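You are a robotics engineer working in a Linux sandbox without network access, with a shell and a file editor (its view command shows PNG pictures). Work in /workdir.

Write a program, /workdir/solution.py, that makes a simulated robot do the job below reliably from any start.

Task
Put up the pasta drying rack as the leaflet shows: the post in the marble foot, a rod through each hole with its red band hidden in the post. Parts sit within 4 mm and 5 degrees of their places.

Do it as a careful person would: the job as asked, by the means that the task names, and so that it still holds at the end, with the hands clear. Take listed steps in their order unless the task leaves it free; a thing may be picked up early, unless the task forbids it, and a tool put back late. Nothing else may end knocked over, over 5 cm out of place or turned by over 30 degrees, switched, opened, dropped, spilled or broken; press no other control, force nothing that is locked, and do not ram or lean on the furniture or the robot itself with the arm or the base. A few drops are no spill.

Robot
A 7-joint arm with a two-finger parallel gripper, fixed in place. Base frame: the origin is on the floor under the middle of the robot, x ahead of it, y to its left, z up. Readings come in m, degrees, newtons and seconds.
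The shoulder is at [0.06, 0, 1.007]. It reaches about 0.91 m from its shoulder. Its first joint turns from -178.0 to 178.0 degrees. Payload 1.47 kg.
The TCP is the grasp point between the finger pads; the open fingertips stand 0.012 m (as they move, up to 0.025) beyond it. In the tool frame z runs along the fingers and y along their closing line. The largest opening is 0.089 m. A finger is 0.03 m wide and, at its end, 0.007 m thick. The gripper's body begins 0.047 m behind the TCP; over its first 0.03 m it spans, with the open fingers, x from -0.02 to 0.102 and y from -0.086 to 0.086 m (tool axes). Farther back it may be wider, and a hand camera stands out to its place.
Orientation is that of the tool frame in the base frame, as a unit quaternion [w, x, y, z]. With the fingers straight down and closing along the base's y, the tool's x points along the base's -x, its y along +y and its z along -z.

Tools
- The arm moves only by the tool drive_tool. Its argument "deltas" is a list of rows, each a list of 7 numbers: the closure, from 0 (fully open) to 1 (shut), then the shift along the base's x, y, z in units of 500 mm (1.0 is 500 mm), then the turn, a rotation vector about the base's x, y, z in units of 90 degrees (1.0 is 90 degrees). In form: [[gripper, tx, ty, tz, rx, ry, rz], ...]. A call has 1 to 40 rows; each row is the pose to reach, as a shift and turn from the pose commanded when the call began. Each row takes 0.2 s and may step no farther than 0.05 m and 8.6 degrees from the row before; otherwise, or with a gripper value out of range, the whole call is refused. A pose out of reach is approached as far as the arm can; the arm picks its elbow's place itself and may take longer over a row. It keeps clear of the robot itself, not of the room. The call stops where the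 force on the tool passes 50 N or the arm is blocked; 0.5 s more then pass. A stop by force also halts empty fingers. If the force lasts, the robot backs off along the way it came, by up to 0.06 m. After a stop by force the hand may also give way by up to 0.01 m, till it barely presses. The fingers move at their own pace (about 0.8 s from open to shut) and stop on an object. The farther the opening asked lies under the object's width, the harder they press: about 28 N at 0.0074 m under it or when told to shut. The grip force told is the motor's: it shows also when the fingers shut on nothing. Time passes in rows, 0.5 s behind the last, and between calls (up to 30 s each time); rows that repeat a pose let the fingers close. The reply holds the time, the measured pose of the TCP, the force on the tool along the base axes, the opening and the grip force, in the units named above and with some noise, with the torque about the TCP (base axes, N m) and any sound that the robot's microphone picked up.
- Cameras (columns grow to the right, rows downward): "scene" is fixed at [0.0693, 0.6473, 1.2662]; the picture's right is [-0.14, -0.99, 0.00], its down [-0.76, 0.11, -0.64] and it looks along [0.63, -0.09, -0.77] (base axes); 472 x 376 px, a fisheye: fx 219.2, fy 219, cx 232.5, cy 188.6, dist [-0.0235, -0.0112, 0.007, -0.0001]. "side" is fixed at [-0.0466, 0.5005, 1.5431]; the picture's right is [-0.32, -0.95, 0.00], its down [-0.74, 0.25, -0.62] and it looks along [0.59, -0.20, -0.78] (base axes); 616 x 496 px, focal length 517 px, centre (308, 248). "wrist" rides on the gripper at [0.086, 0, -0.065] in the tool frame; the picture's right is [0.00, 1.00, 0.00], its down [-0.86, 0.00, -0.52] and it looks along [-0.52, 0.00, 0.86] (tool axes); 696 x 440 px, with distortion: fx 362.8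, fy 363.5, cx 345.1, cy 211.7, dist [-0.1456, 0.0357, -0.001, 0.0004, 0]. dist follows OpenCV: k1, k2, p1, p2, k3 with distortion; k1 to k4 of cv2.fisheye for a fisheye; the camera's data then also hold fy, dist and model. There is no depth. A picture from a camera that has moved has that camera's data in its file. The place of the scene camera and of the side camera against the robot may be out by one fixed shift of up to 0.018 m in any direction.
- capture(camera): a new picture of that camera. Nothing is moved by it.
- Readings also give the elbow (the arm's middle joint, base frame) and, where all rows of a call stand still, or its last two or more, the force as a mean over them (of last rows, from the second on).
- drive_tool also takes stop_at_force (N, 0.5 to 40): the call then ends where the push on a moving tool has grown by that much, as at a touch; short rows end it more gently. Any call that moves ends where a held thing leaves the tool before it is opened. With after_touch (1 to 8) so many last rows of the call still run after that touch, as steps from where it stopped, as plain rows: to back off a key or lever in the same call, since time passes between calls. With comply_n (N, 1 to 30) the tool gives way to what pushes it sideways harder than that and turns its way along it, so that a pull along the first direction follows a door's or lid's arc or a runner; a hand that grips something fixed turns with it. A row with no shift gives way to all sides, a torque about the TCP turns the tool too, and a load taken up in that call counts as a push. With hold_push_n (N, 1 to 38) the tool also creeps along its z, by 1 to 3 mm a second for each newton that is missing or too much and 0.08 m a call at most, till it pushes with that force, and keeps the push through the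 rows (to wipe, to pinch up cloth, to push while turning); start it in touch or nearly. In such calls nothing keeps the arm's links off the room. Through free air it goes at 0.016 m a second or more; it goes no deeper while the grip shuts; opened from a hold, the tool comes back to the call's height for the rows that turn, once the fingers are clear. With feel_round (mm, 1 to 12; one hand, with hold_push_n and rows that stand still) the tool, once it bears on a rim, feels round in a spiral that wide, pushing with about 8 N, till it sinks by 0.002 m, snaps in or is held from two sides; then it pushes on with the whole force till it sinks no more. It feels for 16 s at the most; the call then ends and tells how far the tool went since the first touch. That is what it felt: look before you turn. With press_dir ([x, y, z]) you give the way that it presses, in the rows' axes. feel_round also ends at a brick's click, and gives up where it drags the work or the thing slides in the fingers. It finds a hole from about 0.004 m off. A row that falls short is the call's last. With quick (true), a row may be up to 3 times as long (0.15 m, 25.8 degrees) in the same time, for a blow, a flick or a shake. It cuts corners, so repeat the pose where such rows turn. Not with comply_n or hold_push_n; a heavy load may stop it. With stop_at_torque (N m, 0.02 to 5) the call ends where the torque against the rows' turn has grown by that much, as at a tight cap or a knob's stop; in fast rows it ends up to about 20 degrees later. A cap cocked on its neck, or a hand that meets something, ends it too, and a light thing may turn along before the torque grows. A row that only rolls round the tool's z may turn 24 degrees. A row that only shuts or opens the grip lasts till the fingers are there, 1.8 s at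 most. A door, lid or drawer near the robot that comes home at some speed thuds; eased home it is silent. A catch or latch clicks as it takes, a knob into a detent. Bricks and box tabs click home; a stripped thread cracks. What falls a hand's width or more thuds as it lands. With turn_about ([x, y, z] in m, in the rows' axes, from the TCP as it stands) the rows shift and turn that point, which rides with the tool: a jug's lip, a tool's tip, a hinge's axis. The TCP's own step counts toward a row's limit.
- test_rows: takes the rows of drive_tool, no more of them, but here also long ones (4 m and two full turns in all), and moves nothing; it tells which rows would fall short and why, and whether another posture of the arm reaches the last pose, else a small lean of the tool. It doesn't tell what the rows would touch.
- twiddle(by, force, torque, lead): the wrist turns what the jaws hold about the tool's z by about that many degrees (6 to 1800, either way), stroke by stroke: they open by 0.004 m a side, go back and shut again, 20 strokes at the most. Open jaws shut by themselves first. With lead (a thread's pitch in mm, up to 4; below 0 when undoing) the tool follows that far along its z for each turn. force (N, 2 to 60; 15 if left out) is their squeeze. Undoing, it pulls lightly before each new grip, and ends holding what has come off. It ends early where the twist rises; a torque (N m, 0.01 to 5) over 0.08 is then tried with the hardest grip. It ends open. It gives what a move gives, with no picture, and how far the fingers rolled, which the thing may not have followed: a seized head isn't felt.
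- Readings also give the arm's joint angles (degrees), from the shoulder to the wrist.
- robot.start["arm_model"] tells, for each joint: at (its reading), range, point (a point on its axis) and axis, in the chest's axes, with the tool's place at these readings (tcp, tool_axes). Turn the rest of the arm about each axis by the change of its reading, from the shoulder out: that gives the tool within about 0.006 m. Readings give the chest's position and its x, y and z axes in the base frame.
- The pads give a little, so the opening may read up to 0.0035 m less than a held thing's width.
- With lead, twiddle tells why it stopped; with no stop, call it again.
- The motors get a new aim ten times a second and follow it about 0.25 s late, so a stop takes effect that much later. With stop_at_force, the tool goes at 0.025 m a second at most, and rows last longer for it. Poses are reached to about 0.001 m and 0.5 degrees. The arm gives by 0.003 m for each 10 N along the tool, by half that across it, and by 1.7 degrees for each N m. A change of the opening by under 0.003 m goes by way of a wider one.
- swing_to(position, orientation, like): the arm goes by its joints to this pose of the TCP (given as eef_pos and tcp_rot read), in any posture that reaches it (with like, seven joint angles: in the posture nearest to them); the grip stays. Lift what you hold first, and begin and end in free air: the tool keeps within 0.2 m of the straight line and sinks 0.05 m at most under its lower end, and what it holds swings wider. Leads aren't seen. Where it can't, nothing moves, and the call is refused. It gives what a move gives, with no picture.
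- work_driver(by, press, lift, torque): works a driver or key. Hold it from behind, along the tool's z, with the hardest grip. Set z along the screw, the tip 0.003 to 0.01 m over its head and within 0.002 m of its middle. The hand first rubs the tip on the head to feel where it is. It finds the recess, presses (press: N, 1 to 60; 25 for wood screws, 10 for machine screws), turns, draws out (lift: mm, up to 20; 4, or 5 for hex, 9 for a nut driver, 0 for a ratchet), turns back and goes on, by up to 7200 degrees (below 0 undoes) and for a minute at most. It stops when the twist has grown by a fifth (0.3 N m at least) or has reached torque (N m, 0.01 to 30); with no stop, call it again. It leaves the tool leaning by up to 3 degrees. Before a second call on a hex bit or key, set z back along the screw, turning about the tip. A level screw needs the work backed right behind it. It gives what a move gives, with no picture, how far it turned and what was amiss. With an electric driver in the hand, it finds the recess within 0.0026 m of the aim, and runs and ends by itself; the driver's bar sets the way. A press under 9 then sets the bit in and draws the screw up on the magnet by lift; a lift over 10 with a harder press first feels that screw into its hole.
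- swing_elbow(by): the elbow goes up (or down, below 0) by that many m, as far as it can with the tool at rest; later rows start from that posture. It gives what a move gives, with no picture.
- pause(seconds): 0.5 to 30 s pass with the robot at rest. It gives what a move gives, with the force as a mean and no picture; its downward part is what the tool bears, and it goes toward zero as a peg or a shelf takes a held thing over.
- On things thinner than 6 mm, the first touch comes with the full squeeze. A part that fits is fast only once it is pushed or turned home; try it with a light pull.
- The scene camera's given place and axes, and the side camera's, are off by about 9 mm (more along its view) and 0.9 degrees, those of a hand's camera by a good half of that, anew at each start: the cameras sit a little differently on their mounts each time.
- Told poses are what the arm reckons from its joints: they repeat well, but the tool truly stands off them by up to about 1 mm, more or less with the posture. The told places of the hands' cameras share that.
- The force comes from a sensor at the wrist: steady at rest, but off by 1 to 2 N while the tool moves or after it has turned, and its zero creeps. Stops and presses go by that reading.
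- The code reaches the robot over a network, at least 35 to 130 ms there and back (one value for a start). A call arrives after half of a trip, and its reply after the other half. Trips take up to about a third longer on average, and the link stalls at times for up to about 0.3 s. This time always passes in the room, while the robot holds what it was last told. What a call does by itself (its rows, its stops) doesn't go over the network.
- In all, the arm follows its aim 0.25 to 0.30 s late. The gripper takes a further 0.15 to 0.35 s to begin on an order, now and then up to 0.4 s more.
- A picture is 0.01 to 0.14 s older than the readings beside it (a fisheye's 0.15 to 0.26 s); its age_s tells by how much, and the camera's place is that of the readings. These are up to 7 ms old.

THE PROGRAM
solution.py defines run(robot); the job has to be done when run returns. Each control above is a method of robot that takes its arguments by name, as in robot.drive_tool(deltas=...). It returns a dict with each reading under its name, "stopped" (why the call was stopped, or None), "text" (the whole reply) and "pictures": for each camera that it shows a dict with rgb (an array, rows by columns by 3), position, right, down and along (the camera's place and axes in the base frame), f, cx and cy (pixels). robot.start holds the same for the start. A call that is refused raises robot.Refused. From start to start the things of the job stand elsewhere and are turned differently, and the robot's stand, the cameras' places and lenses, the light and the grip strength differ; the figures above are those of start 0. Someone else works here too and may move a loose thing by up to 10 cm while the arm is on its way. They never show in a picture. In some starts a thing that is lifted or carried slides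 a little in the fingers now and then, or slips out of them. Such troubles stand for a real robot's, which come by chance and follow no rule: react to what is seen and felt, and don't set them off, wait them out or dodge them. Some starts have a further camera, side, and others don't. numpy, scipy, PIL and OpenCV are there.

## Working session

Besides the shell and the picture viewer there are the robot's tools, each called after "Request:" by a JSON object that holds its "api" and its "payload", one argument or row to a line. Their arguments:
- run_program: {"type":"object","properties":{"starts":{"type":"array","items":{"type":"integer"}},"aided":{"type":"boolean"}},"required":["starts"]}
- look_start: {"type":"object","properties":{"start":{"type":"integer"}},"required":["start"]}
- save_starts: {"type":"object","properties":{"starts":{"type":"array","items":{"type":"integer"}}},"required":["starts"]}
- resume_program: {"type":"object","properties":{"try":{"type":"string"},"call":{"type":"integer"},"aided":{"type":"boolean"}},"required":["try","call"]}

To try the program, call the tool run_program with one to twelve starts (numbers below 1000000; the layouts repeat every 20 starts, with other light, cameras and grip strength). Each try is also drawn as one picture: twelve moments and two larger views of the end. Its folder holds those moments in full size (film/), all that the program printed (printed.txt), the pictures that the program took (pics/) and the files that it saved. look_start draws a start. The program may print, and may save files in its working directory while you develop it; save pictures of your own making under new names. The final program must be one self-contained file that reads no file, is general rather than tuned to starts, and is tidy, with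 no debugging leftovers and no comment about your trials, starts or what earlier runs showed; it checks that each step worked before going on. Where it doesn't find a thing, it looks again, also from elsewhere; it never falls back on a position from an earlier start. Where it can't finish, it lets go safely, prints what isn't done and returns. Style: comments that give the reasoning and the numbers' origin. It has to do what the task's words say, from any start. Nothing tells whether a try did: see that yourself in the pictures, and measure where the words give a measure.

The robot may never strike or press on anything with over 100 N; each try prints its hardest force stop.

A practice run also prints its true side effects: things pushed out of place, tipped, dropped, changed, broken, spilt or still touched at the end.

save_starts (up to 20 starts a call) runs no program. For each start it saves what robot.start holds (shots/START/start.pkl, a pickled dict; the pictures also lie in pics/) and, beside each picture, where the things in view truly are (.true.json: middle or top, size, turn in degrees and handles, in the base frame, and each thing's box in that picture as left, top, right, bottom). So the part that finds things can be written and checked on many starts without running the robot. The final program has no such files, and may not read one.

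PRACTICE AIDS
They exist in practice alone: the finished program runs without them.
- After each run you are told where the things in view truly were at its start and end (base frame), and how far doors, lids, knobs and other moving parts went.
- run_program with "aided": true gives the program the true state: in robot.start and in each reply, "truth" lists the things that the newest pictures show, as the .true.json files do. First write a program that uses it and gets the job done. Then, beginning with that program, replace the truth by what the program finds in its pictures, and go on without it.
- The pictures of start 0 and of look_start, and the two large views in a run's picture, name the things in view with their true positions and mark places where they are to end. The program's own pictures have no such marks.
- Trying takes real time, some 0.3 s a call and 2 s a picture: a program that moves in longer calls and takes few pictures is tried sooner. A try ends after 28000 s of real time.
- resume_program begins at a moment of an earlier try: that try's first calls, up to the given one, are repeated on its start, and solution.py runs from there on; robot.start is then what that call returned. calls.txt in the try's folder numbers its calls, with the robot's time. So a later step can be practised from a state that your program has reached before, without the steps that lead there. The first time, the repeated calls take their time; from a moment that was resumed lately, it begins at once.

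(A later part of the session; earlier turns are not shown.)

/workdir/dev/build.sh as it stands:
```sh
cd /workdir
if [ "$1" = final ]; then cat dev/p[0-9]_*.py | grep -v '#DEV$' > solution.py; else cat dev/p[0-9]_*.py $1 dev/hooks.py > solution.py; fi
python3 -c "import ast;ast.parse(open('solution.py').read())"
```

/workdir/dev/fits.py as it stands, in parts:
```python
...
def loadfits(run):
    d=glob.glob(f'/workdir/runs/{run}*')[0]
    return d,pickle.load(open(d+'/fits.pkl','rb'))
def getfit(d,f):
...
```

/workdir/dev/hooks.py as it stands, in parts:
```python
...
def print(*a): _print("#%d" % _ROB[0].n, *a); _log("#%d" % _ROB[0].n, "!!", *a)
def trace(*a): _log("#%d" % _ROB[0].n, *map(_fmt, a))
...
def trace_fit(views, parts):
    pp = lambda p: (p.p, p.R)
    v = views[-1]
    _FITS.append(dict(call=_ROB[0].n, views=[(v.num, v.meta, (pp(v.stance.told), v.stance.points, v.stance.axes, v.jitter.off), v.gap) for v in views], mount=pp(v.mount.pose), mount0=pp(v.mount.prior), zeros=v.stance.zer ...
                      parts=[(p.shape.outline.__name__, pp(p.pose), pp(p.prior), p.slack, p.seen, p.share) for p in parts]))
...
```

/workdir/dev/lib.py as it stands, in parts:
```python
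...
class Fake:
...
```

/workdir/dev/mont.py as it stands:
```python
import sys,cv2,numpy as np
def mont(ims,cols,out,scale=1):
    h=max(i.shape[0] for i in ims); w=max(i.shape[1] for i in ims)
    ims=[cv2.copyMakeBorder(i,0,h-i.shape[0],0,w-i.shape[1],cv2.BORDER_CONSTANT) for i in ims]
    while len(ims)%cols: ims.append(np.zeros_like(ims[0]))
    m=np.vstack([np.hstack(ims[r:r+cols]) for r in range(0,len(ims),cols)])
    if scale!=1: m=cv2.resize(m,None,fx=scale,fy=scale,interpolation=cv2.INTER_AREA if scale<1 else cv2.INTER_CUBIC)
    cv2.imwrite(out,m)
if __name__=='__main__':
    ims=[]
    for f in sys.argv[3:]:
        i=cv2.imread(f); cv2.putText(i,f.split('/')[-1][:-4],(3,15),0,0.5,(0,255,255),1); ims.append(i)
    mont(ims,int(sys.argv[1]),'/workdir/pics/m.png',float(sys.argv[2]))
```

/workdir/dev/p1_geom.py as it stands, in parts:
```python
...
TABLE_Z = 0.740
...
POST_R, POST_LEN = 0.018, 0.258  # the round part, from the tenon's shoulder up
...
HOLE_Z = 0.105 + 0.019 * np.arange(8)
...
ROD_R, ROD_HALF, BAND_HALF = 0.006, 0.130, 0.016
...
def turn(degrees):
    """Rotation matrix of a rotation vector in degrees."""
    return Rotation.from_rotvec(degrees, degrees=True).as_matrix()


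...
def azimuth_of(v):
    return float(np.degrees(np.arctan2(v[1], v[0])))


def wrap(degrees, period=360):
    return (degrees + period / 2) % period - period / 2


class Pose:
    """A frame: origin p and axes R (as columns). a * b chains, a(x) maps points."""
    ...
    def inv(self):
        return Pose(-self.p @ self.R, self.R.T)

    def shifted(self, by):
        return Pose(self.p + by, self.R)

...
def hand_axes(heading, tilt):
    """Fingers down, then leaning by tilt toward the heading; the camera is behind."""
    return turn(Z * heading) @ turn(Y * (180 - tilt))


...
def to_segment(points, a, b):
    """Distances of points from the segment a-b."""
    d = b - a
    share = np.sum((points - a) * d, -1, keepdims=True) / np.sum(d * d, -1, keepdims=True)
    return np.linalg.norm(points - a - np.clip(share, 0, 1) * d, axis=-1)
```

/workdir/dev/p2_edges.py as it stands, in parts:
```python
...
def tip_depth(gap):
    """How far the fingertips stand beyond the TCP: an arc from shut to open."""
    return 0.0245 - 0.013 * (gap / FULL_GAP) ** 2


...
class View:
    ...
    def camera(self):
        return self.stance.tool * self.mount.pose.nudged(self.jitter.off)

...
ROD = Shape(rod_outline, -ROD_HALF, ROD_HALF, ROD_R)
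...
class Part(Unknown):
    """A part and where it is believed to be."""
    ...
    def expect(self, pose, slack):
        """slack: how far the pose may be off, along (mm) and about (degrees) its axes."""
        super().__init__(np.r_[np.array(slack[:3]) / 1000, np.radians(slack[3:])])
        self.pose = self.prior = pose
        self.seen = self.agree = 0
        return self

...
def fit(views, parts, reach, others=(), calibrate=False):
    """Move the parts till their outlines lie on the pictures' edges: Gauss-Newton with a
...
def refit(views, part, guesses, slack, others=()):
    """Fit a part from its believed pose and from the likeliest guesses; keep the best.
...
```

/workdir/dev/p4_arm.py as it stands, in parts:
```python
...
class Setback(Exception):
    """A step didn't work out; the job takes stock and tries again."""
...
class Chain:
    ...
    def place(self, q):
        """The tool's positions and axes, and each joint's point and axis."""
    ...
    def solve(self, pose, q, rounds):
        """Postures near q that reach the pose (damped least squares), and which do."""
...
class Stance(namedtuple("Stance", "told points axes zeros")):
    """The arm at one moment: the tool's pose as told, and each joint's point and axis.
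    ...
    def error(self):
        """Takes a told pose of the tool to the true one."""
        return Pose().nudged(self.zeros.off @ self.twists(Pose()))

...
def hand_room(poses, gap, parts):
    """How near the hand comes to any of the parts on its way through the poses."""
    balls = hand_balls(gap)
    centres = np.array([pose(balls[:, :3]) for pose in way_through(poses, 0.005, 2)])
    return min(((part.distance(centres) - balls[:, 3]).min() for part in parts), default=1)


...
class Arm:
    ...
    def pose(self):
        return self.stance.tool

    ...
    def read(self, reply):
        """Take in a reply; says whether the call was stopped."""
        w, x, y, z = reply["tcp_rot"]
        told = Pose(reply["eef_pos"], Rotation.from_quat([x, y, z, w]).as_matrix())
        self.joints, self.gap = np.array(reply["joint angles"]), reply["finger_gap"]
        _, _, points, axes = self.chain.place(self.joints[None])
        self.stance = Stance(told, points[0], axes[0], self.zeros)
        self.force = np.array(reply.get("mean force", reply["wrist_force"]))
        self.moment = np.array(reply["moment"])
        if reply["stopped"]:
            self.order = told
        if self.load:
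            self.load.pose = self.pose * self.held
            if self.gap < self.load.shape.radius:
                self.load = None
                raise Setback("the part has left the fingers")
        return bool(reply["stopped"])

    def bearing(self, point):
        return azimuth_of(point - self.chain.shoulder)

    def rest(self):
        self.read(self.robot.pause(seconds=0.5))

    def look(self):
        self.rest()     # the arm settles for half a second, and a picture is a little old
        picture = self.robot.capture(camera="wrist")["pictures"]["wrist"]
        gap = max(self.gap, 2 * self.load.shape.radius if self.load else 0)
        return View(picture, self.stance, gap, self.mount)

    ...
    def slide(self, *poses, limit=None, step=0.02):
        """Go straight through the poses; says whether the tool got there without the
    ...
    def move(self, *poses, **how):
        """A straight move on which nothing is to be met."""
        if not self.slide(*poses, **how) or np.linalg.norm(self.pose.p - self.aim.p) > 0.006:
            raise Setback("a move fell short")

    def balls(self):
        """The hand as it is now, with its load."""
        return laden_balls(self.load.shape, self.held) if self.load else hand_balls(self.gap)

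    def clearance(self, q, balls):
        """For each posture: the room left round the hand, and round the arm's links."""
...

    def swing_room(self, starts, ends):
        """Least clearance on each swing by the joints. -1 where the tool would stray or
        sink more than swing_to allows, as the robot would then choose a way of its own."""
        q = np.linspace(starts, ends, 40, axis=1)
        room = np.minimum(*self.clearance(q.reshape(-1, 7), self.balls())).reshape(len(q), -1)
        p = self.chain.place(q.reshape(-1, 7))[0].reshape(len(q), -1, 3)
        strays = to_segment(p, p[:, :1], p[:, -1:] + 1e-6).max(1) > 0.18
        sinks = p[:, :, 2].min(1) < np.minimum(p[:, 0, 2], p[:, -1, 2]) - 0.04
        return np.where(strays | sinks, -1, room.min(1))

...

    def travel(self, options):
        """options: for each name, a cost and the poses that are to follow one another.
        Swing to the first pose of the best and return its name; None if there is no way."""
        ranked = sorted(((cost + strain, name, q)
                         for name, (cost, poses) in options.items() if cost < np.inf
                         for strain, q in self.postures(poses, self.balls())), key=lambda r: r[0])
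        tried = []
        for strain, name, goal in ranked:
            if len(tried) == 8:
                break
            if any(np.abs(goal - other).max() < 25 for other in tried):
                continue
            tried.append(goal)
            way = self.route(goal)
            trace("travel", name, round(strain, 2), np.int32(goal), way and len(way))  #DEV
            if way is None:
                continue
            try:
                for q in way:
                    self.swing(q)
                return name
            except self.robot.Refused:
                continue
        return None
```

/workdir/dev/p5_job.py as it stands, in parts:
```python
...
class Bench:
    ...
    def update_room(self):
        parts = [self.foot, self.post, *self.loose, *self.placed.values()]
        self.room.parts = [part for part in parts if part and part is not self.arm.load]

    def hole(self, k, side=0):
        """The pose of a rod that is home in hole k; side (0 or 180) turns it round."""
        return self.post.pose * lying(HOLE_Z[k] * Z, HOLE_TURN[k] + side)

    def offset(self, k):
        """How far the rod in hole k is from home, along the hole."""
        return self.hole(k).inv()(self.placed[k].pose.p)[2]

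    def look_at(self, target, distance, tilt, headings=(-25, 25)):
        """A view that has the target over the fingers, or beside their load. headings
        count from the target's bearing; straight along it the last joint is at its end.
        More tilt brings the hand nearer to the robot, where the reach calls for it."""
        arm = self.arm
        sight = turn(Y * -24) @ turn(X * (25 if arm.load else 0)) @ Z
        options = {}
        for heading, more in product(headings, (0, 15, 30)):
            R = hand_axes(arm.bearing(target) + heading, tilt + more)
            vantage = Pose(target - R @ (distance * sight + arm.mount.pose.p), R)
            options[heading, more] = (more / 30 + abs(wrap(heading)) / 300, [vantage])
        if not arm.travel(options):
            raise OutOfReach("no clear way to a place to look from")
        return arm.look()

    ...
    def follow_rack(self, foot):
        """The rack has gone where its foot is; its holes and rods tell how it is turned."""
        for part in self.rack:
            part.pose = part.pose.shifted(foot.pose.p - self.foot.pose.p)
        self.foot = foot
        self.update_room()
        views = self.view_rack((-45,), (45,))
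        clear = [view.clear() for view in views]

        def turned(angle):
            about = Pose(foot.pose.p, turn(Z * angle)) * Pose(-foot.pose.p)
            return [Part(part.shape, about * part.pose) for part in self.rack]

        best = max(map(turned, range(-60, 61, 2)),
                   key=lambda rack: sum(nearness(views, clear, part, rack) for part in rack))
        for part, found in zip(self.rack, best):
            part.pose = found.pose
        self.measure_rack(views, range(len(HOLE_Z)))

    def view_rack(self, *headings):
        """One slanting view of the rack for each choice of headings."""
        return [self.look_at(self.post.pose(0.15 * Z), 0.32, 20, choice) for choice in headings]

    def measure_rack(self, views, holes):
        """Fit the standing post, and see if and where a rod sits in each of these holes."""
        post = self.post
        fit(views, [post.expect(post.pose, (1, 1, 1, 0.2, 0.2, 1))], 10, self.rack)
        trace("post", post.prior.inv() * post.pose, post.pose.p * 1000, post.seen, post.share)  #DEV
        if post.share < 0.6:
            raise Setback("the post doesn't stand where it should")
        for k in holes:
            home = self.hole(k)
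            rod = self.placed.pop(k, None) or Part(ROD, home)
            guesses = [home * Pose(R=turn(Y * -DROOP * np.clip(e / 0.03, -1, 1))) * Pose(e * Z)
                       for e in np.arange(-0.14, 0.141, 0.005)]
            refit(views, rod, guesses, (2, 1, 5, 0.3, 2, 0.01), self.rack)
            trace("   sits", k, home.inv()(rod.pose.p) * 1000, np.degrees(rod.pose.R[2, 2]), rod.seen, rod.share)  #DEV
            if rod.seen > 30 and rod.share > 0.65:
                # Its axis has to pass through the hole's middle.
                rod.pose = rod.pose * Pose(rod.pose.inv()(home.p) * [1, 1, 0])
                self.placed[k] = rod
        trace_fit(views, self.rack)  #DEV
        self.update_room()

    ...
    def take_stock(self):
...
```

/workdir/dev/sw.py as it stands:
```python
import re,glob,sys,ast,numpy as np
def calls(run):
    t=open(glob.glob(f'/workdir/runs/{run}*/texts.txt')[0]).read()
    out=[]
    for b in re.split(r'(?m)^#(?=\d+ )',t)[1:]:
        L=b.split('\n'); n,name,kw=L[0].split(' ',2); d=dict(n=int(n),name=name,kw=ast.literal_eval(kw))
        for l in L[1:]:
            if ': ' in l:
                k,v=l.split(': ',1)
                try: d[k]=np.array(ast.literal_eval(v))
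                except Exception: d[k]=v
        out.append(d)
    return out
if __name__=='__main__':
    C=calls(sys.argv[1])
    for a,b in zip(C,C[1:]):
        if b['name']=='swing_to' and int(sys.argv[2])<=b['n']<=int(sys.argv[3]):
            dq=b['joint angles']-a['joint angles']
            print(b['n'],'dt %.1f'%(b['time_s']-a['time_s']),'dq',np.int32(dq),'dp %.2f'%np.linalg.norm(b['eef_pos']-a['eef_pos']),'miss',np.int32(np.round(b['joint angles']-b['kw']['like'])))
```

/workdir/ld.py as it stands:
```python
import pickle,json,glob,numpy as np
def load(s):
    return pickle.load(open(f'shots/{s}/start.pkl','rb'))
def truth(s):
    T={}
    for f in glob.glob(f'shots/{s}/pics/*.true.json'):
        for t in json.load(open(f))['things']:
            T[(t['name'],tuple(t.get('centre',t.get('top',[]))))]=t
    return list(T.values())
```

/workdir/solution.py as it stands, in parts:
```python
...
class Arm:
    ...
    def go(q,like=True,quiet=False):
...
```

View /workdir/pics/m.png

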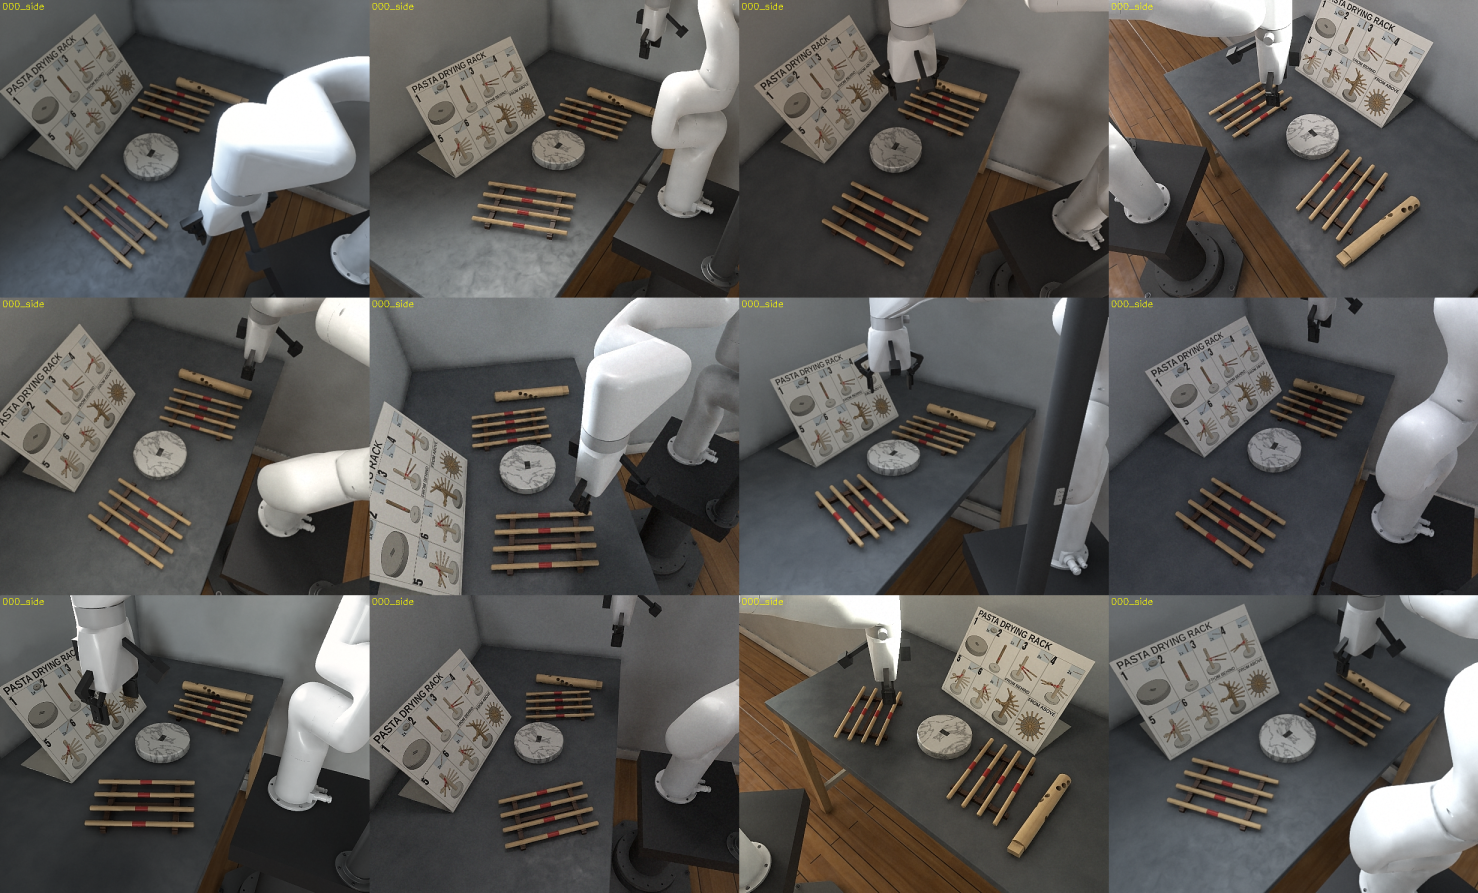

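```bash
cd /workdir && python3 - <<'E'
from ld import *
for s in range(20):
    st=load(s); T={t['name']:t for t in truth(s)}
    f=T.get('marble foot',{}).get('centre'); p=T.get('rack post',{}).get('centre')
    print(s,np.round(st['pictures']['scene']['position'],2),np.round(st['pictures']['side']['position'],2) if 'side' in st['pictures'] else None,'sh',np.round(np.array(st['arm_model']['point'][0])+st['chest position'],2),f,p, np.round(st['eef_pos'],2))
print(set(t['name'] for s in range(20) for t in truth(s)))
E
```

```text
0 [0.07 0.65 1.27] [-0.05  0.5   1.54] sh [0.06 0.   1.01] None [0.748, 0.118, 0.758] [0.15 0.35 1.  ]
1 [0.22 0.49 1.26] [-0.08  0.86  1.63] sh [0.06 0.   1.01] [0.465, 0.01, 0.756] [0.412, -0.345, 0.758] [ 0.34 -0.35  0.99]
2 [0.22 0.64 1.42] [0.31 0.54 1.58] sh [0.06 0.   1.01] [0.515, 0.01, 0.756] [0.462, -0.345, 0.758] [ 0.46 -0.05  1.05]
3 [0.42 0.64 1.27] [ 0.17 -0.61  1.62] sh [0.06 0.   1.01] [0.515, -0.19, 0.756] [0.462, -0.545, 0.758] [ 0.45 -0.12  1.02]
4 [ 0.07 -0.5   1.43] [-0.93  0.6   1.79] sh [ 0.06 -0.    1.01] [0.463, 0.407, 0.756] [0.677, 0.118, 0.758] [0.4  0.23 1.06]
5 [0.05 0.49 1.42] [-1.41  0.79  1.97] sh [0.06 0.   1.01] None [0.606, 0.118, 0.758] [0.03 0.41 1.09]
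6 [0.07 0.51 1.27] [-0.11  0.83  1.42] sh [0.06 0.   1.01] [0.463, 0.477, 0.756] [0.677, 0.189, 0.758] [0.46 0.14 0.99]
7 [0.24 0.48 1.27] [0.7 0.3 1.6] sh [0.06 0.   1.01] [0.515, -0.19, 0.756] [0.462, -0.545, 0.758] [ 0.45 -0.09  1.08]
8 [0.24 0.48 1.29] [0.13 1.16 1.9 ] sh [ 0.06 -0.    1.01] [0.515, -0.04, 0.756] [0.462, -0.395, 0.758] [0.44 0.02 1.01]
9 [0.23 0.63 1.27] [0.03 1.07 1.73] sh [ 0.06 -0.    1.01] [0.534, 0.407, 0.756] [0.748, 0.118, 0.758] [0.33 0.37 1.07]
10 [0.08 0.66 1.27] [-0.12  0.51  1.53] sh [0.06 0.   1.01] [0.463, 0.407, 0.756] [0.677, 0.118, 0.758] [0.39 0.36 1.05]
11 [0.39 0.49 1.26] [ 0.53 -0.34  1.57] sh [0.06 0.   1.01] [0.499, 0.301, 0.756] [0.712, 0.012, 0.758] [0.41 0.22 1.03]
12 [0.4  0.62 1.3 ] [0.2  0.37 1.61] sh [0.06 0.   1.01] [0.465, -0.04, 0.756] [0.412, -0.395, 0.758] [ 0.28 -0.27  1.01]
13 [ 0.21 -0.48  1.43] [0.03 0.8  1.52] sh [0.06 0.   1.01] [0.428, 0.371, 0.756] [0.642, 0.082, 0.758] [0.16 0.47 1.  ]
14 [0.4  0.48 1.26] [-0.56  0.48  1.5 ] sh [ 0.06 -0.    1.01] [0.534, 0.336, 0.756] [0.748, 0.047, 0.758] [0.4  0.35 1.07]
15 [0.4  0.62 1.3 ] [0.15 0.49 1.49] sh [0.06 0.   1.01] [0.465, -0.09, 0.756] [0.412, -0.445, 0.758] [ 0.41 -0.3   1.07]
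16 [0.04 0.48 1.43] [0.09 0.61 1.38] sh [0.06 0.   1.01] [0.465, -0.04, 0.756] [0.412, -0.395, 0.758] [0.4  0.23 1.07]
17 [0.24 0.48 1.29] [0.35 0.54 1.51] sh [0.06 0.   1.01] [0.515, -0.09, 0.756] [0.462, -0.445, 0.758] [ 0.3  -0.3   1.06]
18 [0.39 0.64 1.42] [ 0.45 -0.32  1.5 ] sh [ 0.06 -0.    1.01] [0.569, 0.371, 0.756] [0.783, 0.082, 0.758] [0.42 0.32 0.99]
19 [0.21 0.48 1.27] [0.07 0.3  1.55] sh [ 0.06 -0.    1.01] [0.515, -0.14, 0.756] [0.462, -0.495, 0.758] [ 0.41 -0.26  1.03]
{'rack post', 'rod rest', 'drying rod', 'leaflet', 'marble foot'}
```

```bash
cd /workdir && python3 dev/mont.py 3 0.8 shots/{14,4,5}/pics/*side.png
```

```text
(no output)
```

View /workdir/pics/m.png

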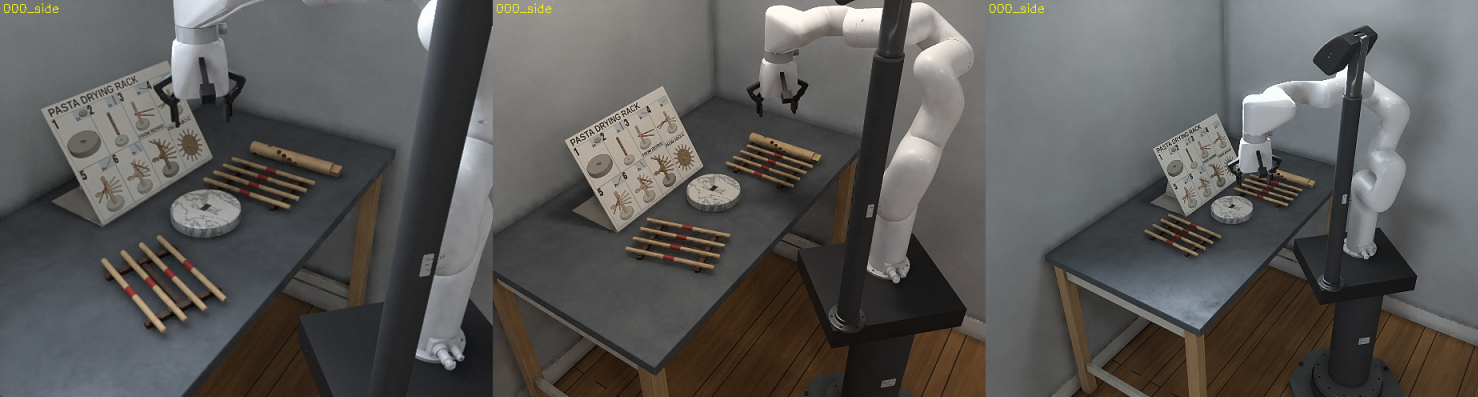

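```bash
cd /workdir && cp -r dev dev_ctx2 && python3 - <<'E'
import re
def sub(f,a,b):
    t=open(f).read(); assert t.count(a)==1,(f,a,t.count(a)); open(f,'w').write(t.replace(a,b))
def between(f,a,b,new):
    t=open(f).read(); i=t.index(a); j=t.index(b,i); open(f,'w').write(t[:i]+new+t[j:])
f='dev/p4_arm.py'
sub(f,'''        self.moment = np.array(reply["moment"])\n''','''        self.moment = np.array(reply["moment"])  #DEV\n''')
sub(f,'''reply["wrist_force"]))\n''','''reply["wrist_force"]))  #DEV\n''')
between(f,'    def swing_room','    def travel','''    def swings_clear(self, starts, ends, need):
        """Which of these swings by the joints leave the room that need(postures) asks.
        Where the tool strays or sinks more than swing_to allows, the robot would choose a
        way of its own, so those are out too."""
        q = np.linspace(starts, ends, 40, axis=1).reshape(-1, 7)
        roomy = np.minimum(*self.clearance(q, self.balls())) > need(q)
        p = self.chain.place(q)[0].reshape(len(starts), -1, 3)
        strays = to_segment(p, p[:, :1], p[:, -1:] + 1e-6).max(1) > 0.18
        sinks = p[:, :, 2].min(1) < np.minimum(p[:, 0, 2], p[:, -1, 2]) - 0.04
        return roomy.reshape(len(starts), -1).all(1) & ~strays & ~sinks

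    def detours(self, goal, stops, count=60):
        """Ways to the goal with stops over the direct swing, the mildest first."""
        chain, dice = self.chain, self.dice
        bold = np.repeat(np.linspace(0.1, 1, count), stops)[:, None]
        shares = np.sort(dice.uniform(-0.3, 1.3, (count, stops)), 1).reshape(-1, 1)
        q = self.joints + np.clip(shares, 0, 1) * (goal - self.joints)
        p = chain.place(q)[0] + bold * dice.uniform([-0.06, -0.06, 0], [0.06, 0.06, 0.4],
                                                    (len(q), 3))
        q = q + bold * dice.normal(0, 12, q.shape)
        q, _ = chain.solve(Pose(p, chain.place(q)[1]), q, 10)
        q = np.clip(q, chain.low + 8, chain.high - 8).reshape(count, stops, 7)
        return np.array([[self.joints, *between, goal] for between in q])

    def route(self, goal):
        """Postures to swing through, ending with the goal; None if no clear way is found."""
        ends = np.array([self.joints, goal])
        room = np.minimum(*self.clearance(ends, self.balls()))

        def need(q):
            """0.04 m allows for a rod that swings in the fingers; less near a tight end."""
            away = np.abs(q[:, None] - ends).max(2)
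            return np.minimum((room - 0.004 + 0.0004 * away).min(1), 0.04)

        for stops in (0, 1, 2, 2, 2, 3):
            ways = self.detours(goal, stops) if stops else ends[None]
            for leg in range(stops + 1):
                if len(ways):
                    ways = ways[self.swings_clear(ways[:, leg], ways[:, leg + 1], need)]
            if len(ways):
                return list(ways[0, 1:])
        return None

    def swing(self, goal):
        """The robot leaves the direct swing if that tips a load by over 20 degrees on the
        way. In pieces of 70 degrees it doesn't."""
        pieces = int(np.linalg.norm(goal - self.joints) / 70) + 1 if self.load else 1
        way = np.linspace(self.joints, goal, pieces + 1)[1:]
        for q, p, R, points, axes in zip(way, *self.chain.place(way)):
            order = Stance(None, points, axes, self.zeros).error.inv() * Pose(p, R)
            x, y, z, w = Rotation.from_matrix(order.R).as_quat().tolist()
            reply = self.robot.swing_to(position=order.p.tolist(), orientation=[w, x, y, z],
                                        like=q.tolist())
            self.order = order
            if self.read(reply):
                raise Setback("a swing was stopped")

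''')
f='dev/p5_job.py'
sub(f,'''        for heading, more in product(headings, (0, 15, 30)):''','''        for (rank, heading), more in product(enumerate(headings), (0, 15, 30)):''')
sub(f,'''(more / 30 + abs(wrap(heading)) / 300, [vantage])''','''(more / 30 + rank // 2 / 2, [vantage])''')
sub(f,'''        count from the target's bearing; straight along it the last joint is at its end.
        More tilt''','''        count from the target's bearing; straight along it the last joint is at its end.
        They come in pairs, the best first. More tilt''')
sub(f,'''        for part in self.rack:
            part.pose = part.pose.shifted(foot.pose.p - self.foot.pose.p)
''','''        shift = (foot.pose.p - self.post.pose.p) * [1, 1, 0]
        for part in self.rack:
            part.pose = part.pose.shifted(shift)
''')
sub(f,'self.view_rack((-45,), (45,))','self.circle_rack()')
between(f,'    def view_rack','    def measure_rack','''    def view_rack(self, azimuth, turns):
        """A slanting view of the rack, heading for this azimuth plus one of the turns."""
        middle = self.post.pose(0.15 * Z)
        return self.look_at(middle, 0.32, 20, np.add(turns, azimuth - self.arm.bearing(middle)))

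    def circle_rack(self):
        """Two views across each other, so that no rod is seen end on in both."""
        first = self.view_rack(self.arm.bearing(self.post.pose.p), (-45, 45, -25, 25))
        return [first, self.view_rack(azimuth_of(first.camera.R[:, 2]), (-90, 90, -60, 60))]

''')
E
cat > dev/p6_work.py <<'E'
# ---------------------------------------------------------------- the job
HOVER = 0.06 * Z                # from a grasp up to where the arm may swing
BACK = Pose(-0.07 * Z)          # the same, along the fingers
POST_GAP, ROD_GAP = 0.050, 0.024    # openings that leave 6 to 7 mm on each side
AT_MOUTH = ROD_HALF + POST_R    # what a rod has still to go when its tip is at the hole
BEFORE = AT_MOUTH + 0.012
LEAN = 2.0                      # degrees that the post gives in its socket under 0.3 N


def grasp(part, along, tilt, end=1):
    """Tool pose that holds a lying part at this point of its axis. The camera is toward
    the part's -z (with end -1, its +z) and the fingers lean away from it by tilt. Their
    tips go 0.006 m past the axis, as long as their corners stay 0.0015 m over the table."""
    point, ahead = part.pose(end * along * Z), end * part.pose.R[:, 2]
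    lean = np.radians(tilt) + np.arcsin(ahead[2])
    R = hand_axes(azimuth_of(ahead), np.degrees(lean))
    past = min(0.006, (point[2] - TABLE_Z - 0.0015 - 0.015 * abs(np.sin(lean))) / np.cos(lean))
    return Pose(point + (past - tip_depth(2 * part.shape.radius)) * R[:, 2], R)


class Job(Bench):
    def __init__(self, robot):
        super().__init__(robot)
        self.way_out = []       # poses by which the hand gets back to free air
        self.origin = None      # where the part in the fingers lay

    # ------------------------------------------------------------ holding
    def take(self, part, gap=0):
        """Shut the fingers on the part. The pads give by up to 0.0035 m."""
        arm = self.arm
        arm.grip(gap)
        if not -0.004 < arm.gap - 2 * part.shape.radius < 0.002:
            raise Setback("the fingers missed the part")
        arm.load, arm.held = part, arm.pose.inv() * part.pose
        self.update_room()

    def pick_up(self, part, hold):
        arm = self.arm
        self.way_out, self.origin = [hold.shifted(HOVER)], part.pose
        arm.move(hold.shifted(0.6 * HOVER), hold, limit=6, step=0.005)
        self.take(part)
        arm.move(hold.shifted(HOVER), step=0.008)
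        self.way_out = []

    def release(self):
        """Let go, and take the hand back along its fingers."""
        arm = self.arm
        gap = ROD_GAP if arm.load.shape is ROD else POST_GAP + 0.02
        arm.load, self.way_out = None, [arm.aim * BACK]
        arm.grip(gap)
        self.update_room()
        self.withdraw()

    def withdraw(self):
        """Back to free air. A load that is caught would drag the rack, so it is let go."""
        way, self.way_out = self.way_out, []
        if way and not self.arm.slide(*way, limit=7, step=0.005) and self.arm.load:
            self.release()

    def put_back(self):
        """Lay the load down where it was taken from."""
        arm = self.arm
        hold = self.origin * arm.held.inv()
        if not arm.travel({"back": (0, [hold.shifted(1.5 * HOVER), hold])}):
            raise Setback("no clear way to lay the part down")
        arm.slide(hold, limit=4, step=0.004)
        self.release()

    def check_load(self, view):
        """See how the part sits in the fingers: it may have slid along or swung round."""
        arm, part = self.arm, self.arm.load
        pads = Pose(0.015 * Z)
        slides = np.arange(-0.03, 0.031, 0.003) if part.shape is ROD else [0]
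        guesses = [arm.pose * pads * Pose(R=turn(Y * angle)) * pads.inv() * arm.held * Pose(by * Z)
                   for angle in range(-15, 16, 3) for by in slides]
        refit([view], part, guesses, (2, 1, 3, 1, 3, 0.2))
        trace("held", arm.held.inv() * arm.pose.inv() * part.pose, part.seen, part.share, arm.gap)  #DEV
        if part.share < 0.55:
            raise Setback("the part in the fingers isn't seen clearly")
        arm.held = arm.pose.inv() * part.pose

E
python3 - <<'E'
t=open('/workdir/dev_ctx2/p6_work.py').read()
post=t[t.index('    # ------------------------------------------------------------ the post'):t.index('    # ------------------------------------------------------------ the rods')]
post=post.replace('''        self.way_out = [arm.aim * Pose(-0.07 * Z)]
        self.release()
        self.withdraw()
        self.measure_rack(self.view_rack((-25, 25), (-90, 90)), [])
''','''        self.release()
        self.measure_rack(self.circle_rack(), [])
''')
lift=t[t.index('    def grip_cost'):t.index('    def push_rod')]
open('/workdir/dev/p6_work.py','a').write(post+'''    # ------------------------------------------------------------ the rods
    def rod_pose(self, held, k, side, to_go, dip=0, up=0, right=0):
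        """Tool pose with the rod on the line of hole k, to_go short of home. With a dip
        (degrees) it slopes down to the far mouth; with one under 0, to the near mouth."""
        mouth = np.sign(dip) * POST_R
        return (self.hole(k, side) * Pose([up, right, mouth], turn(Y * -dip))
                * Pose(-(mouth + to_go) * Z) * held.inv())

    def to_go(self, k, side):
        return -self.hole(k, side).inv()(self.arm.load.pose.p)[2]

    def stroke_end(self, held, k, side):
        """What the rod has still to go when the hand has come within 6 mm of the post."""
        return next(to_go for to_go in np.arange(0, 1, 0.005) if hand_room(
            [self.rod_pose(held, k, side, to_go)], ROD_GAP, [self.post]) > 0.006)

    def rod_ways(self, held, k):
        """From either side: a pose to look from, the tip before the hole, the stroke's end.
        The first is up and to the right, where no lower rod is, by as much as brings the
        post out from behind the fingers."""
        sight = np.linalg.norm(held(AT_MOUTH * Z) - self.arm.mount.pose.p)
        return {side: [self.rod_pose(held, k, side, BEFORE, up=0.22 * sight, right=0.4 * sight),
                       self.rod_pose(held, k, side, BEFORE),
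                       self.rod_pose(held, k, side, self.stroke_end(held, k, side))]
                for side in (0, 180)}

'''+lift+'''    def push_rod(self, k, side, start, goal, up=0, right=0):
        """Slide the held rod along its hole; says whether it got there.

        The least rubbing drags the loose post into a lean, and a level rod then wedges in
        the slanting hole. So the rod slopes as the hole would. At the end it is lifted and
        let down through the hole's 1.2 mm of play, on which the post falls back upright.
        7 N at the top hole would tip the foot, so the push stops at 4 N."""
        arm, tool = self.arm, partial(self.rod_pose, self.arm.held, k, side)
        dip = np.clip(np.degrees((start - goal) / HOLE_Z[k]), -LEAN, LEAN)
        give = HOLE_Z[k] * np.radians(dip)
        arrived = arm.slide(tool(start), tool(start - give, dip, up, right), tool(goal, dip, up, right),
                            limit=4, step=0.003)
        trace("pushed" if arrived else "JAM", k, self.hole(k, side).inv() * arm.load.pose, arm.force @ self.hole(k, side).R)  #DEV
        if not arrived:
            goal = self.to_go(k, side) + give
        arm.slide(tool(goal, 0.6 * dip, 0.0008), step=0.003)
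        arm.slide(tool(goal, 0, -0.0004), step=0.0003)
        return arrived

    def line_up(self, k):
        """Bring the tip before the hole; gives the side. Rod and post are measured in one
        picture, so most errors of the arm cancel."""
        arm, post = self.arm, self.post
        side = arm.travel({side: (0, way) for side, way in self.rod_ways(arm.held, k).items()})
        if side is None:
            raise Setback("no clear way to the hole")
        view = arm.look()
        self.check_load(view)
        fit([view], [post.expect(post.pose, (1, 1, 0.5, 0.2, 0.2, 0.5))], 10,
            [arm.load, *self.rack])
        trace("post", post.prior.inv() * post.pose, post.seen, post.share)  #DEV
        trace_fit([view], [post, arm.load])  #DEV
        if post.share < 0.6:
            raise Setback("the post doesn't stand where it should")
        lookout, before, _ = self.rod_ways(arm.held, k)[side]
        self.way_out = [lookout]
        arm.move(before, step=0.012)
        self.check_load(arm.look())
        arm.move(self.rod_pose(arm.held, k, side, BEFORE - 0.005))
        return side

    def thread_rod(self, k):
        """A rod that sticks 0.025 m deep hangs there safely and can be taken afresh."""
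        for _ in range(3):
            side = self.line_up(k)
            self.push_rod(k, side, AT_MOUTH - 0.008, self.stroke_end(self.arm.held, k, side))
            left = self.to_go(k, side)
            if left < AT_MOUTH - 0.025 or not self.push_rod(k, side, left, BEFORE):
                self.placed[k] = self.arm.load
                self.release()
                return
            self.withdraw()
        raise Setback("the rod doesn't find its hole")

    def shift_rod(self, k):
        """Take the rod in hole k again and bring it home, or as near as the grip allows.
        A light grip, 3 mm under its width, lets it settle. Where higher rods are in the
        way, the hand comes flat at its end."""
        arm, rod = self.arm, self.placed[k]
        others = [part for part in self.room.parts if part is not rod]
        grips = [(along, 20) for along in (0.03, -0.01, -0.055, -0.08, -0.105)]
        options, poses = {}, {}
        for side, grip in product((0, 180), grips + [(-0.115, 50), (-0.115, 75)]):
            flip = 180 * (rod.pose.R[:, 2] @ self.hole(k, side).R[:, 2] < 0)
            poses[side] = rod.pose * Pose(R=turn(X * flip))
            hold = grasp(Part(ROD, poses[side]), *grip)
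            held = hold.inv() * poses[side]
            end = self.stroke_end(held, k, side)
            gain = -self.hole(k, side).inv()(rod.pose.p)[2] - end
            way = [hold * BACK, hold, self.rod_pose(held, k, side, end)]
            room = hand_room([*way, way[-1] * BACK], ROD_GAP, others)
            if room > 0.002 and (end == 0 or gain > 0.02):
                options[side, grip, end] = (0.002 / room + (end > 0) + 10 * end, way)
        arm.grip(ROD_GAP)
        choice = arm.travel(options)
        if not choice:
            raise Setback("the hand can't get at a rod that isn't home")
        (side, _, end), (outside, hold, _) = choice, options[choice][1]
        rod.pose, self.way_out = poses[side], [outside]
        arm.move(hold, limit=4, step=0.004)
        self.take(rod, 2 * ROD_R - 0.003)
        self.push_rod(k, side, self.to_go(k, side), end)
        self.release()

    def centre_rod(self, k):
        """Look at the rod from the side and shift it till it is home. The band is 4 mm
        shorter than the post is thick, so it hides within 2 mm; 1.2 mm is asked here."""
        for shifts in range(6):
            view = self.view_rack(azimuth_of(self.hole(k).R[:, 1]), (-20, 160, 20, 200))
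            self.measure_rack([view], [k])
            if k not in self.placed:
                raise Setback("the rod isn't in its hole")
            if abs(self.offset(k)) < (0.0012 if shifts < 3 else 0.002):
                return
            self.shift_rod(k)
        raise Setback("a rod doesn't stay in the middle")

'''+t[t.index('    # ------------------------------------------------------------ the whole'):].replace('self.view_rack((-45,), (45,))','self.circle_rack()'))
E
cat > dev/x2.py <<'E'


def work(self):
    global LEAN
    arm = self.arm
    self.take_stock()
    if not self.standing:
        if not arm.load: self.lift_post()
        self.plant_post()
    for k in (0, 6):
        if k in self.placed: continue
        if not arm.load: self.lift_rod(k)
        side = self.line_up(k)
        end = self.stroke_end(arm.held, k, side)
        self.push_rod(k, side, AT_MOUTH - 0.008, 0.1)
        tool = partial(self.rod_pose, arm.held, k, side); H = self.hole(k, side)
        for dip, (up, right) in product((2.0, 3.0, 1.0, 0.01), ((-0.0013, 0), (0.0013, 0), (0, 0.0015))):
            for way in (1, -1):
                start = self.to_go(k, side); goal = max(end + 0.005, 0.05) if way > 0 else 0.1
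                give = way * HOLE_Z[k] * np.radians(2)
                f0 = arm.force.copy()
                ok = arm.slide(tool(start - give, way * dip, up, right), tool(goal, way * dip, up, right), limit=4, step=0.003)
                arm.rest()
                trace("X", k, dip, up * 1000, right * 1000, way, ok, round(1000 * (start - self.to_go(k, side))), ((arm.force) @ H.R).round(1))
                if not ok: goal = self.to_go(k, side) + give
                arm.slide(tool(goal, 0.6 * way * 2, 0.0008), step=0.003)
                arm.slide(tool(goal, 0, -0.0004), step=0.0003)
        self.push_rod(k, side, self.to_go(k, side), end)
        self.placed[k] = arm.load
        self.release()
        self.centre_rod(k)
Job.work = work
E
sh dev/build.sh dev/x2.py && cat dev/t10.py | head -60
```

```text
from lib import *
from ld import *
import time
for s in map(int,sys.argv[1:]):
    st=load(s); T=truth(s)
    ft=[t for t in T if t['name']=='marble foot'][0]
    job=Job(Fake(st)); arm=job.arm; room=job.room; room.floor=TABLE_Z
    foot=Part(FOOT,Pose([*ft['centre'][:2],FOOT_TOP],turn(Z*(ft['yaw']+90))))
    post=Part(POST,foot.pose*Pose(R=turn(Z*180)))
    h=ft['yaw']+90; room.leaflet=Pose(np.r_[ft['centre'][:2],TABLE_Z]+0.15*level(h),turn(Z*h))
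    room.parts=[foot,post]
    held=grasp(-0.05*X,0,20,0.012,0.007).inv()*lying([0,0,0],0)
    arm.load=Part(ROD,Pose()); arm.held=held; arm.gap=0.012
    print('start',s,'r',round(np.linalg.norm((foot.pose.p-arm.chain.shoulder)[:2]),2))
    for k in range(8):
        out=[]
        for side in (0,180):
            seat=post.pose*lying(HOLE_Z[k]*Z,HOLE_TURN[k]+side)
            rel=wrap(azimuth_of(seat.R[:,2])-arm.bearing(foot.pose.p))
            if abs(rel)>125: continue
            r=[]
            for roll in (0,-20,-40,20,40):
                P=[seat*Pose(-b*Z,turn(Z*roll))*held.inv() for b in (0.173,0)]
                f=arm.postures(P)
                hb=hand_balls(0.024)
                cl=min((room.distance(p(hb[:,:3]))-hb[:,3]).min() for p in P)
                r.append('%s/%d'%(round(f[0][0],1) if f else '-',cl*1000))
            out.append('%4d: '%rel+' '.join(r))
        print(k,' | '.join(out))
        room.parts.append(Part(ROD,seat))
```

```bash
cd /workdir && cat > dev/t14.py <<'E'
from fits import *
from sw import calls
from ld import load
import time
d,F=loadfits('007_start2'); C={c['n']:c for c in calls('007_start2')}
V,P=getfit(d,[f for f in F if f['call']==109][-1])
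post,rod=P
job=Job(Fake(load(2))); arm=job.arm
arm.load=rod; arm.held=V[0].stance.tool.inv()*rod.pose; job.post=post
job.room.parts=[post,Part(ROD,job.hole(0))]; job.room.floor=TABLE_Z
arm.joints=C[81]['joint angles']
for g in ([58,-29,-10,141,-23,78,-56],[33,-29,11,141,-13,74,-65]):
  for i in range(3):
    t=time.time(); w=arm.route(np.array(g,float)); print(round(time.time()-t,2), w and [(np.int32(q),arm.chain.place(q[None])[0][0].round(2)) for q in w[:-1]])
E
python3 dev/t14.py
```

```text
0.24 None
0.23 None
0.23 None
0.24 None
0.24 None
0.24 None
```

```bash
cd /workdir && cat >> dev/t14.py <<'E'
q=np.linspace(arm.joints,g,15); h,l=arm.clearance(q,arm.balls()); p,R,_,_=arm.chain.place(q)
for i in range(15): print(np.int32(q[i]),p[i].round(2),(Pose(p[i],R[i])*arm.held)(0.13*Z).round(2),h[i].round(3),l[i].round(3))
E
python3 dev/t14.py | tail -15
```

```text
[-64 -26  38 165  59  33  93] [ 0.34 -0.15  0.83] [ 0.53 -0.12  0.82] 0.049 0.068
[-57 -26  36 163  53  36  81] [ 0.36 -0.11  0.84] [ 0.52 -0.02  0.82] 0.007 0.077
[-50 -26  34 162  48  39  70] [ 0.38 -0.08  0.85] [0.49 0.07 0.83] 0.03 0.086
[-43 -27  32 160  43  41  59] [ 0.38 -0.04  0.86] [0.44 0.13 0.83] 0.078 0.095
[-36 -27  30 158  38  44  48] [ 0.39 -0.01  0.87] [0.38 0.17 0.82] 0.066 0.104
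[-29 -27  28 156  33  47  36] [0.38 0.02 0.88] [0.32 0.18 0.82] 0.068 0.113
[-22 -27  26 155  28  50  25] [0.38 0.05 0.89] [0.26 0.17 0.82] 0.041 0.121
[-15 -27  24 153  23  53  14] [0.37 0.07 0.9 ] [0.22 0.15 0.83] 0.024 0.123
[ -8 -27  22 151  17  56   2] [0.36 0.09 0.91] [0.19 0.11 0.83] 0.057 0.1
[ -1 -28  20 149  12  59  -8] [0.35 0.11 0.92] [0.19 0.06 0.85] 0.092 0.075
[  5 -28  18 148   7  62 -19] [0.34 0.13 0.93] [0.21 0.02 0.86] 0.117 0.079
[ 12 -28  16 146   2  65 -31] [0.33 0.14 0.94] [ 0.24 -0.01  0.88] 0.138 0.111
[ 19 -28  14 144  -2  68 -42] [0.33 0.15 0.96] [ 0.28 -0.02  0.91] 0.163 0.13
[ 26 -28  12 142  -7  71 -53] [0.32 0.16 0.97] [ 0.34 -0.02  0.94] 0.159 0.131
[ 33 -29  11 141 -13  74 -65] [0.32 0.17 0.99] [ 0.38 -0.    0.97] 0.11 0.131
```

```bash
cd /workdir && cat > dev/ed.py <<'E'
def sub(f,a,b):
    f='/workdir/dev/'+f; t=open(f).read(); assert t.count(a)==1,(f,a,t.count(a)); open(f,'w').write(t.replace(a,b))
def between(f,a,b,new):
    f='/workdir/dev/'+f; t=open(f).read(); i=t.index(a); j=t.index(b,i) if b else len(t); open(f,'w').write(t[:i]+new+t[j:])
P1,P2,P3,P4,P5,P6='p1_geom.py p2_edges.py p3_find.py p4_arm.py p5_job.py p6_work.py'.split()
E
cd dev && python3 - <<'E'
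from ed import *
between(P4,'    def swings_clear','    def swing(self','''    def swings_clear(self, starts, ends, need):
        """Which of these swings by the joints leave the room that need(postures) asks.
        Where the tool strays or sinks more than swing_to allows, the robot would choose a
        way of its own, so those are out too."""
        q = np.linspace(starts, ends, 40, axis=1).reshape(-1, 7)
        roomy = np.minimum(*self.clearance(q, self.balls())) > need(q)
        p = self.chain.place(q)[0].reshape(-1, 40, 3)
        strays = to_segment(p, p[:, :1], p[:, -1:] + 1e-6).max(1) > 0.18
        sinks = p[:, :, 2].min(1) < np.minimum(p[:, 0, 2], p[:, -1, 2]) - 0.04
        return roomy.reshape(-1, 40).all(1) & ~strays & ~sinks

    def stopovers(self, goal, count=120):
        """Postures by which a detour may go: each joint some way to the goal, and the tool
        over the direct swing. It stays within 0.05 m of that, as the walls are unknown."""
        chain, dice = self.chain, self.dice
        share = np.clip(dice.uniform(-0.2, 1.2, (count, 1)), 0, 1)
        p = chain.place(self.joints + share * (goal - self.joints))[0]
        p += dice.uniform([-0.05, -0.05, 0], [0.05, 0.05, 0.35], (count, 3))
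        shares = np.clip(share + dice.normal(0, 0.25, (count, 7)), 0, 1)
        q = self.joints + shares * (goal - self.joints) + dice.normal(0, 8, (count, 7))
        q, _ = chain.solve(Pose(p, chain.place(q)[1]), q, 10)
        return np.clip(q, chain.low + 8, chain.high - 8)

    def route(self, goal):
        """Postures to swing through, ending with the goal; None if no clear way is found."""
        ends = np.array([self.joints, goal])
        room = np.minimum(*self.clearance(ends, self.balls()))

        def need(q):
            """0.04 m allows for a rod that swings in the fingers; less near a tight end."""
            away = np.abs(q[:, None] - ends).max(2)
            return np.minimum((room - 0.004 + 0.0004 * away).min(1), 0.04)

        def length(stops):
            return np.linalg.norm(np.diff([self.joints, *stops, goal], axis=0), axis=1).sum()

        if self.swings_clear(ends[:1], ends[1:], need)[0]:
            return [goal]
        stops = self.stopovers(goal)
        out, on = (self.swings_clear(stops, end, need) for end in ends)
        if np.any(out & on):
            return [min(stops[out & on], key=lambda stop: length([stop])), goal]
        pairs = np.array(sorted(product(stops[out], stops[on]), key=length)[:200])
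        if len(pairs):
            pairs = pairs[self.swings_clear(pairs[:, 0], pairs[:, 1], need)]
        return [*pairs[0], goal] if len(pairs) else None

''')
E
cd .. && python3 dev/t14.py | head -6
```

```text
0.17 None
0.16 None
0.16 None
0.16 None
0.22 None
0.22 [(array([-75, -26,  27, 161,  46,  58,  89], dtype=int32), array([ 0.3 , -0.14,  0.85])), (array([ 24, -59,   1, 170, -13,  33,  26], dtype=int32), array([0.36, 0.12, 0.99]))]
```

```bash
cd /workdir && cat >> dev/t14.py <<'E'
g=np.array(g,float); S=arm.stopovers(g); ends=np.array([arm.joints,g]); room=np.minimum(*arm.clearance(ends,arm.balls()))
need=lambda q: np.minimum((room-0.004+0.0004*np.abs(q[:,None]-ends).max(2)).min(1),0.04)
out,on=(arm.swings_clear(S,e,need) for e in ends); print(out.sum(),on.sum(), [arm.swings_clear(S,e,lambda q:-1).sum() for e in ends])
h,l=arm.clearance(S,arm.balls()); p=arm.chain.place(S)[0]
for i in range(14): print(np.int32(S[i]),p[i].round(2),h[i].round(3),l[i].round(3),out[i],on[i])
E
python3 dev/t14.py | tail -15
```

```text
0 71 [np.int64(119), np.int64(120)]
[-60 -58  24 165  44  55  86] [ 0.33 -0.14  0.96] 0.057 0.07 False False
[-15 -36   2 158  37  73 -70] [0.31 0.08 0.93] 0.067 0.056 False True
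[ 28 -41   0 120   3  71 -59] [0.36 0.18 1.23] 0.127 0.131 False True
[ 32 -54   4 157 -15  45 -57] [0.35 0.17 1.05] 0.062 0.11 False True
[-48 -23  12 119  25  92 106] [ 0.39 -0.1   1.09] 0.029 0.133 False False
[  3  -8  35 103  -7 105 -47] [0.34 0.2  1.09] 0.177 0.131 False True
[ 24 -32  11 139 -15  74 -43] [0.35 0.13 1.01] 0.152 0.131 False True
[-40 -33  28 139  42  93  63] [0.34 0.1  1.  ] 0.104 0.133 False False
[-45 -60  37 118  29 103  25] [0.32 0.14 1.14] 0.193 0.131 False True
[-15 -50  12 122  29  89 -61] [0.33 0.12 1.21] 0.208 0.133 False True
[ 21  -3   0  69   4 140 -66] [0.31 0.11 1.26] 0.278 0.072 False True
[ 14 -25 -10 100  10  94 -27] [0.41 0.06 1.23] 0.194 0.133 False True
[-56 -45  14 142  30  77  58] [ 0.35 -0.11  1.05] 0.084 0.132 False True
[  6 -20  36 105  -5 112 -53] [0.27 0.19 1.13] 0.24 0.126 False True
```

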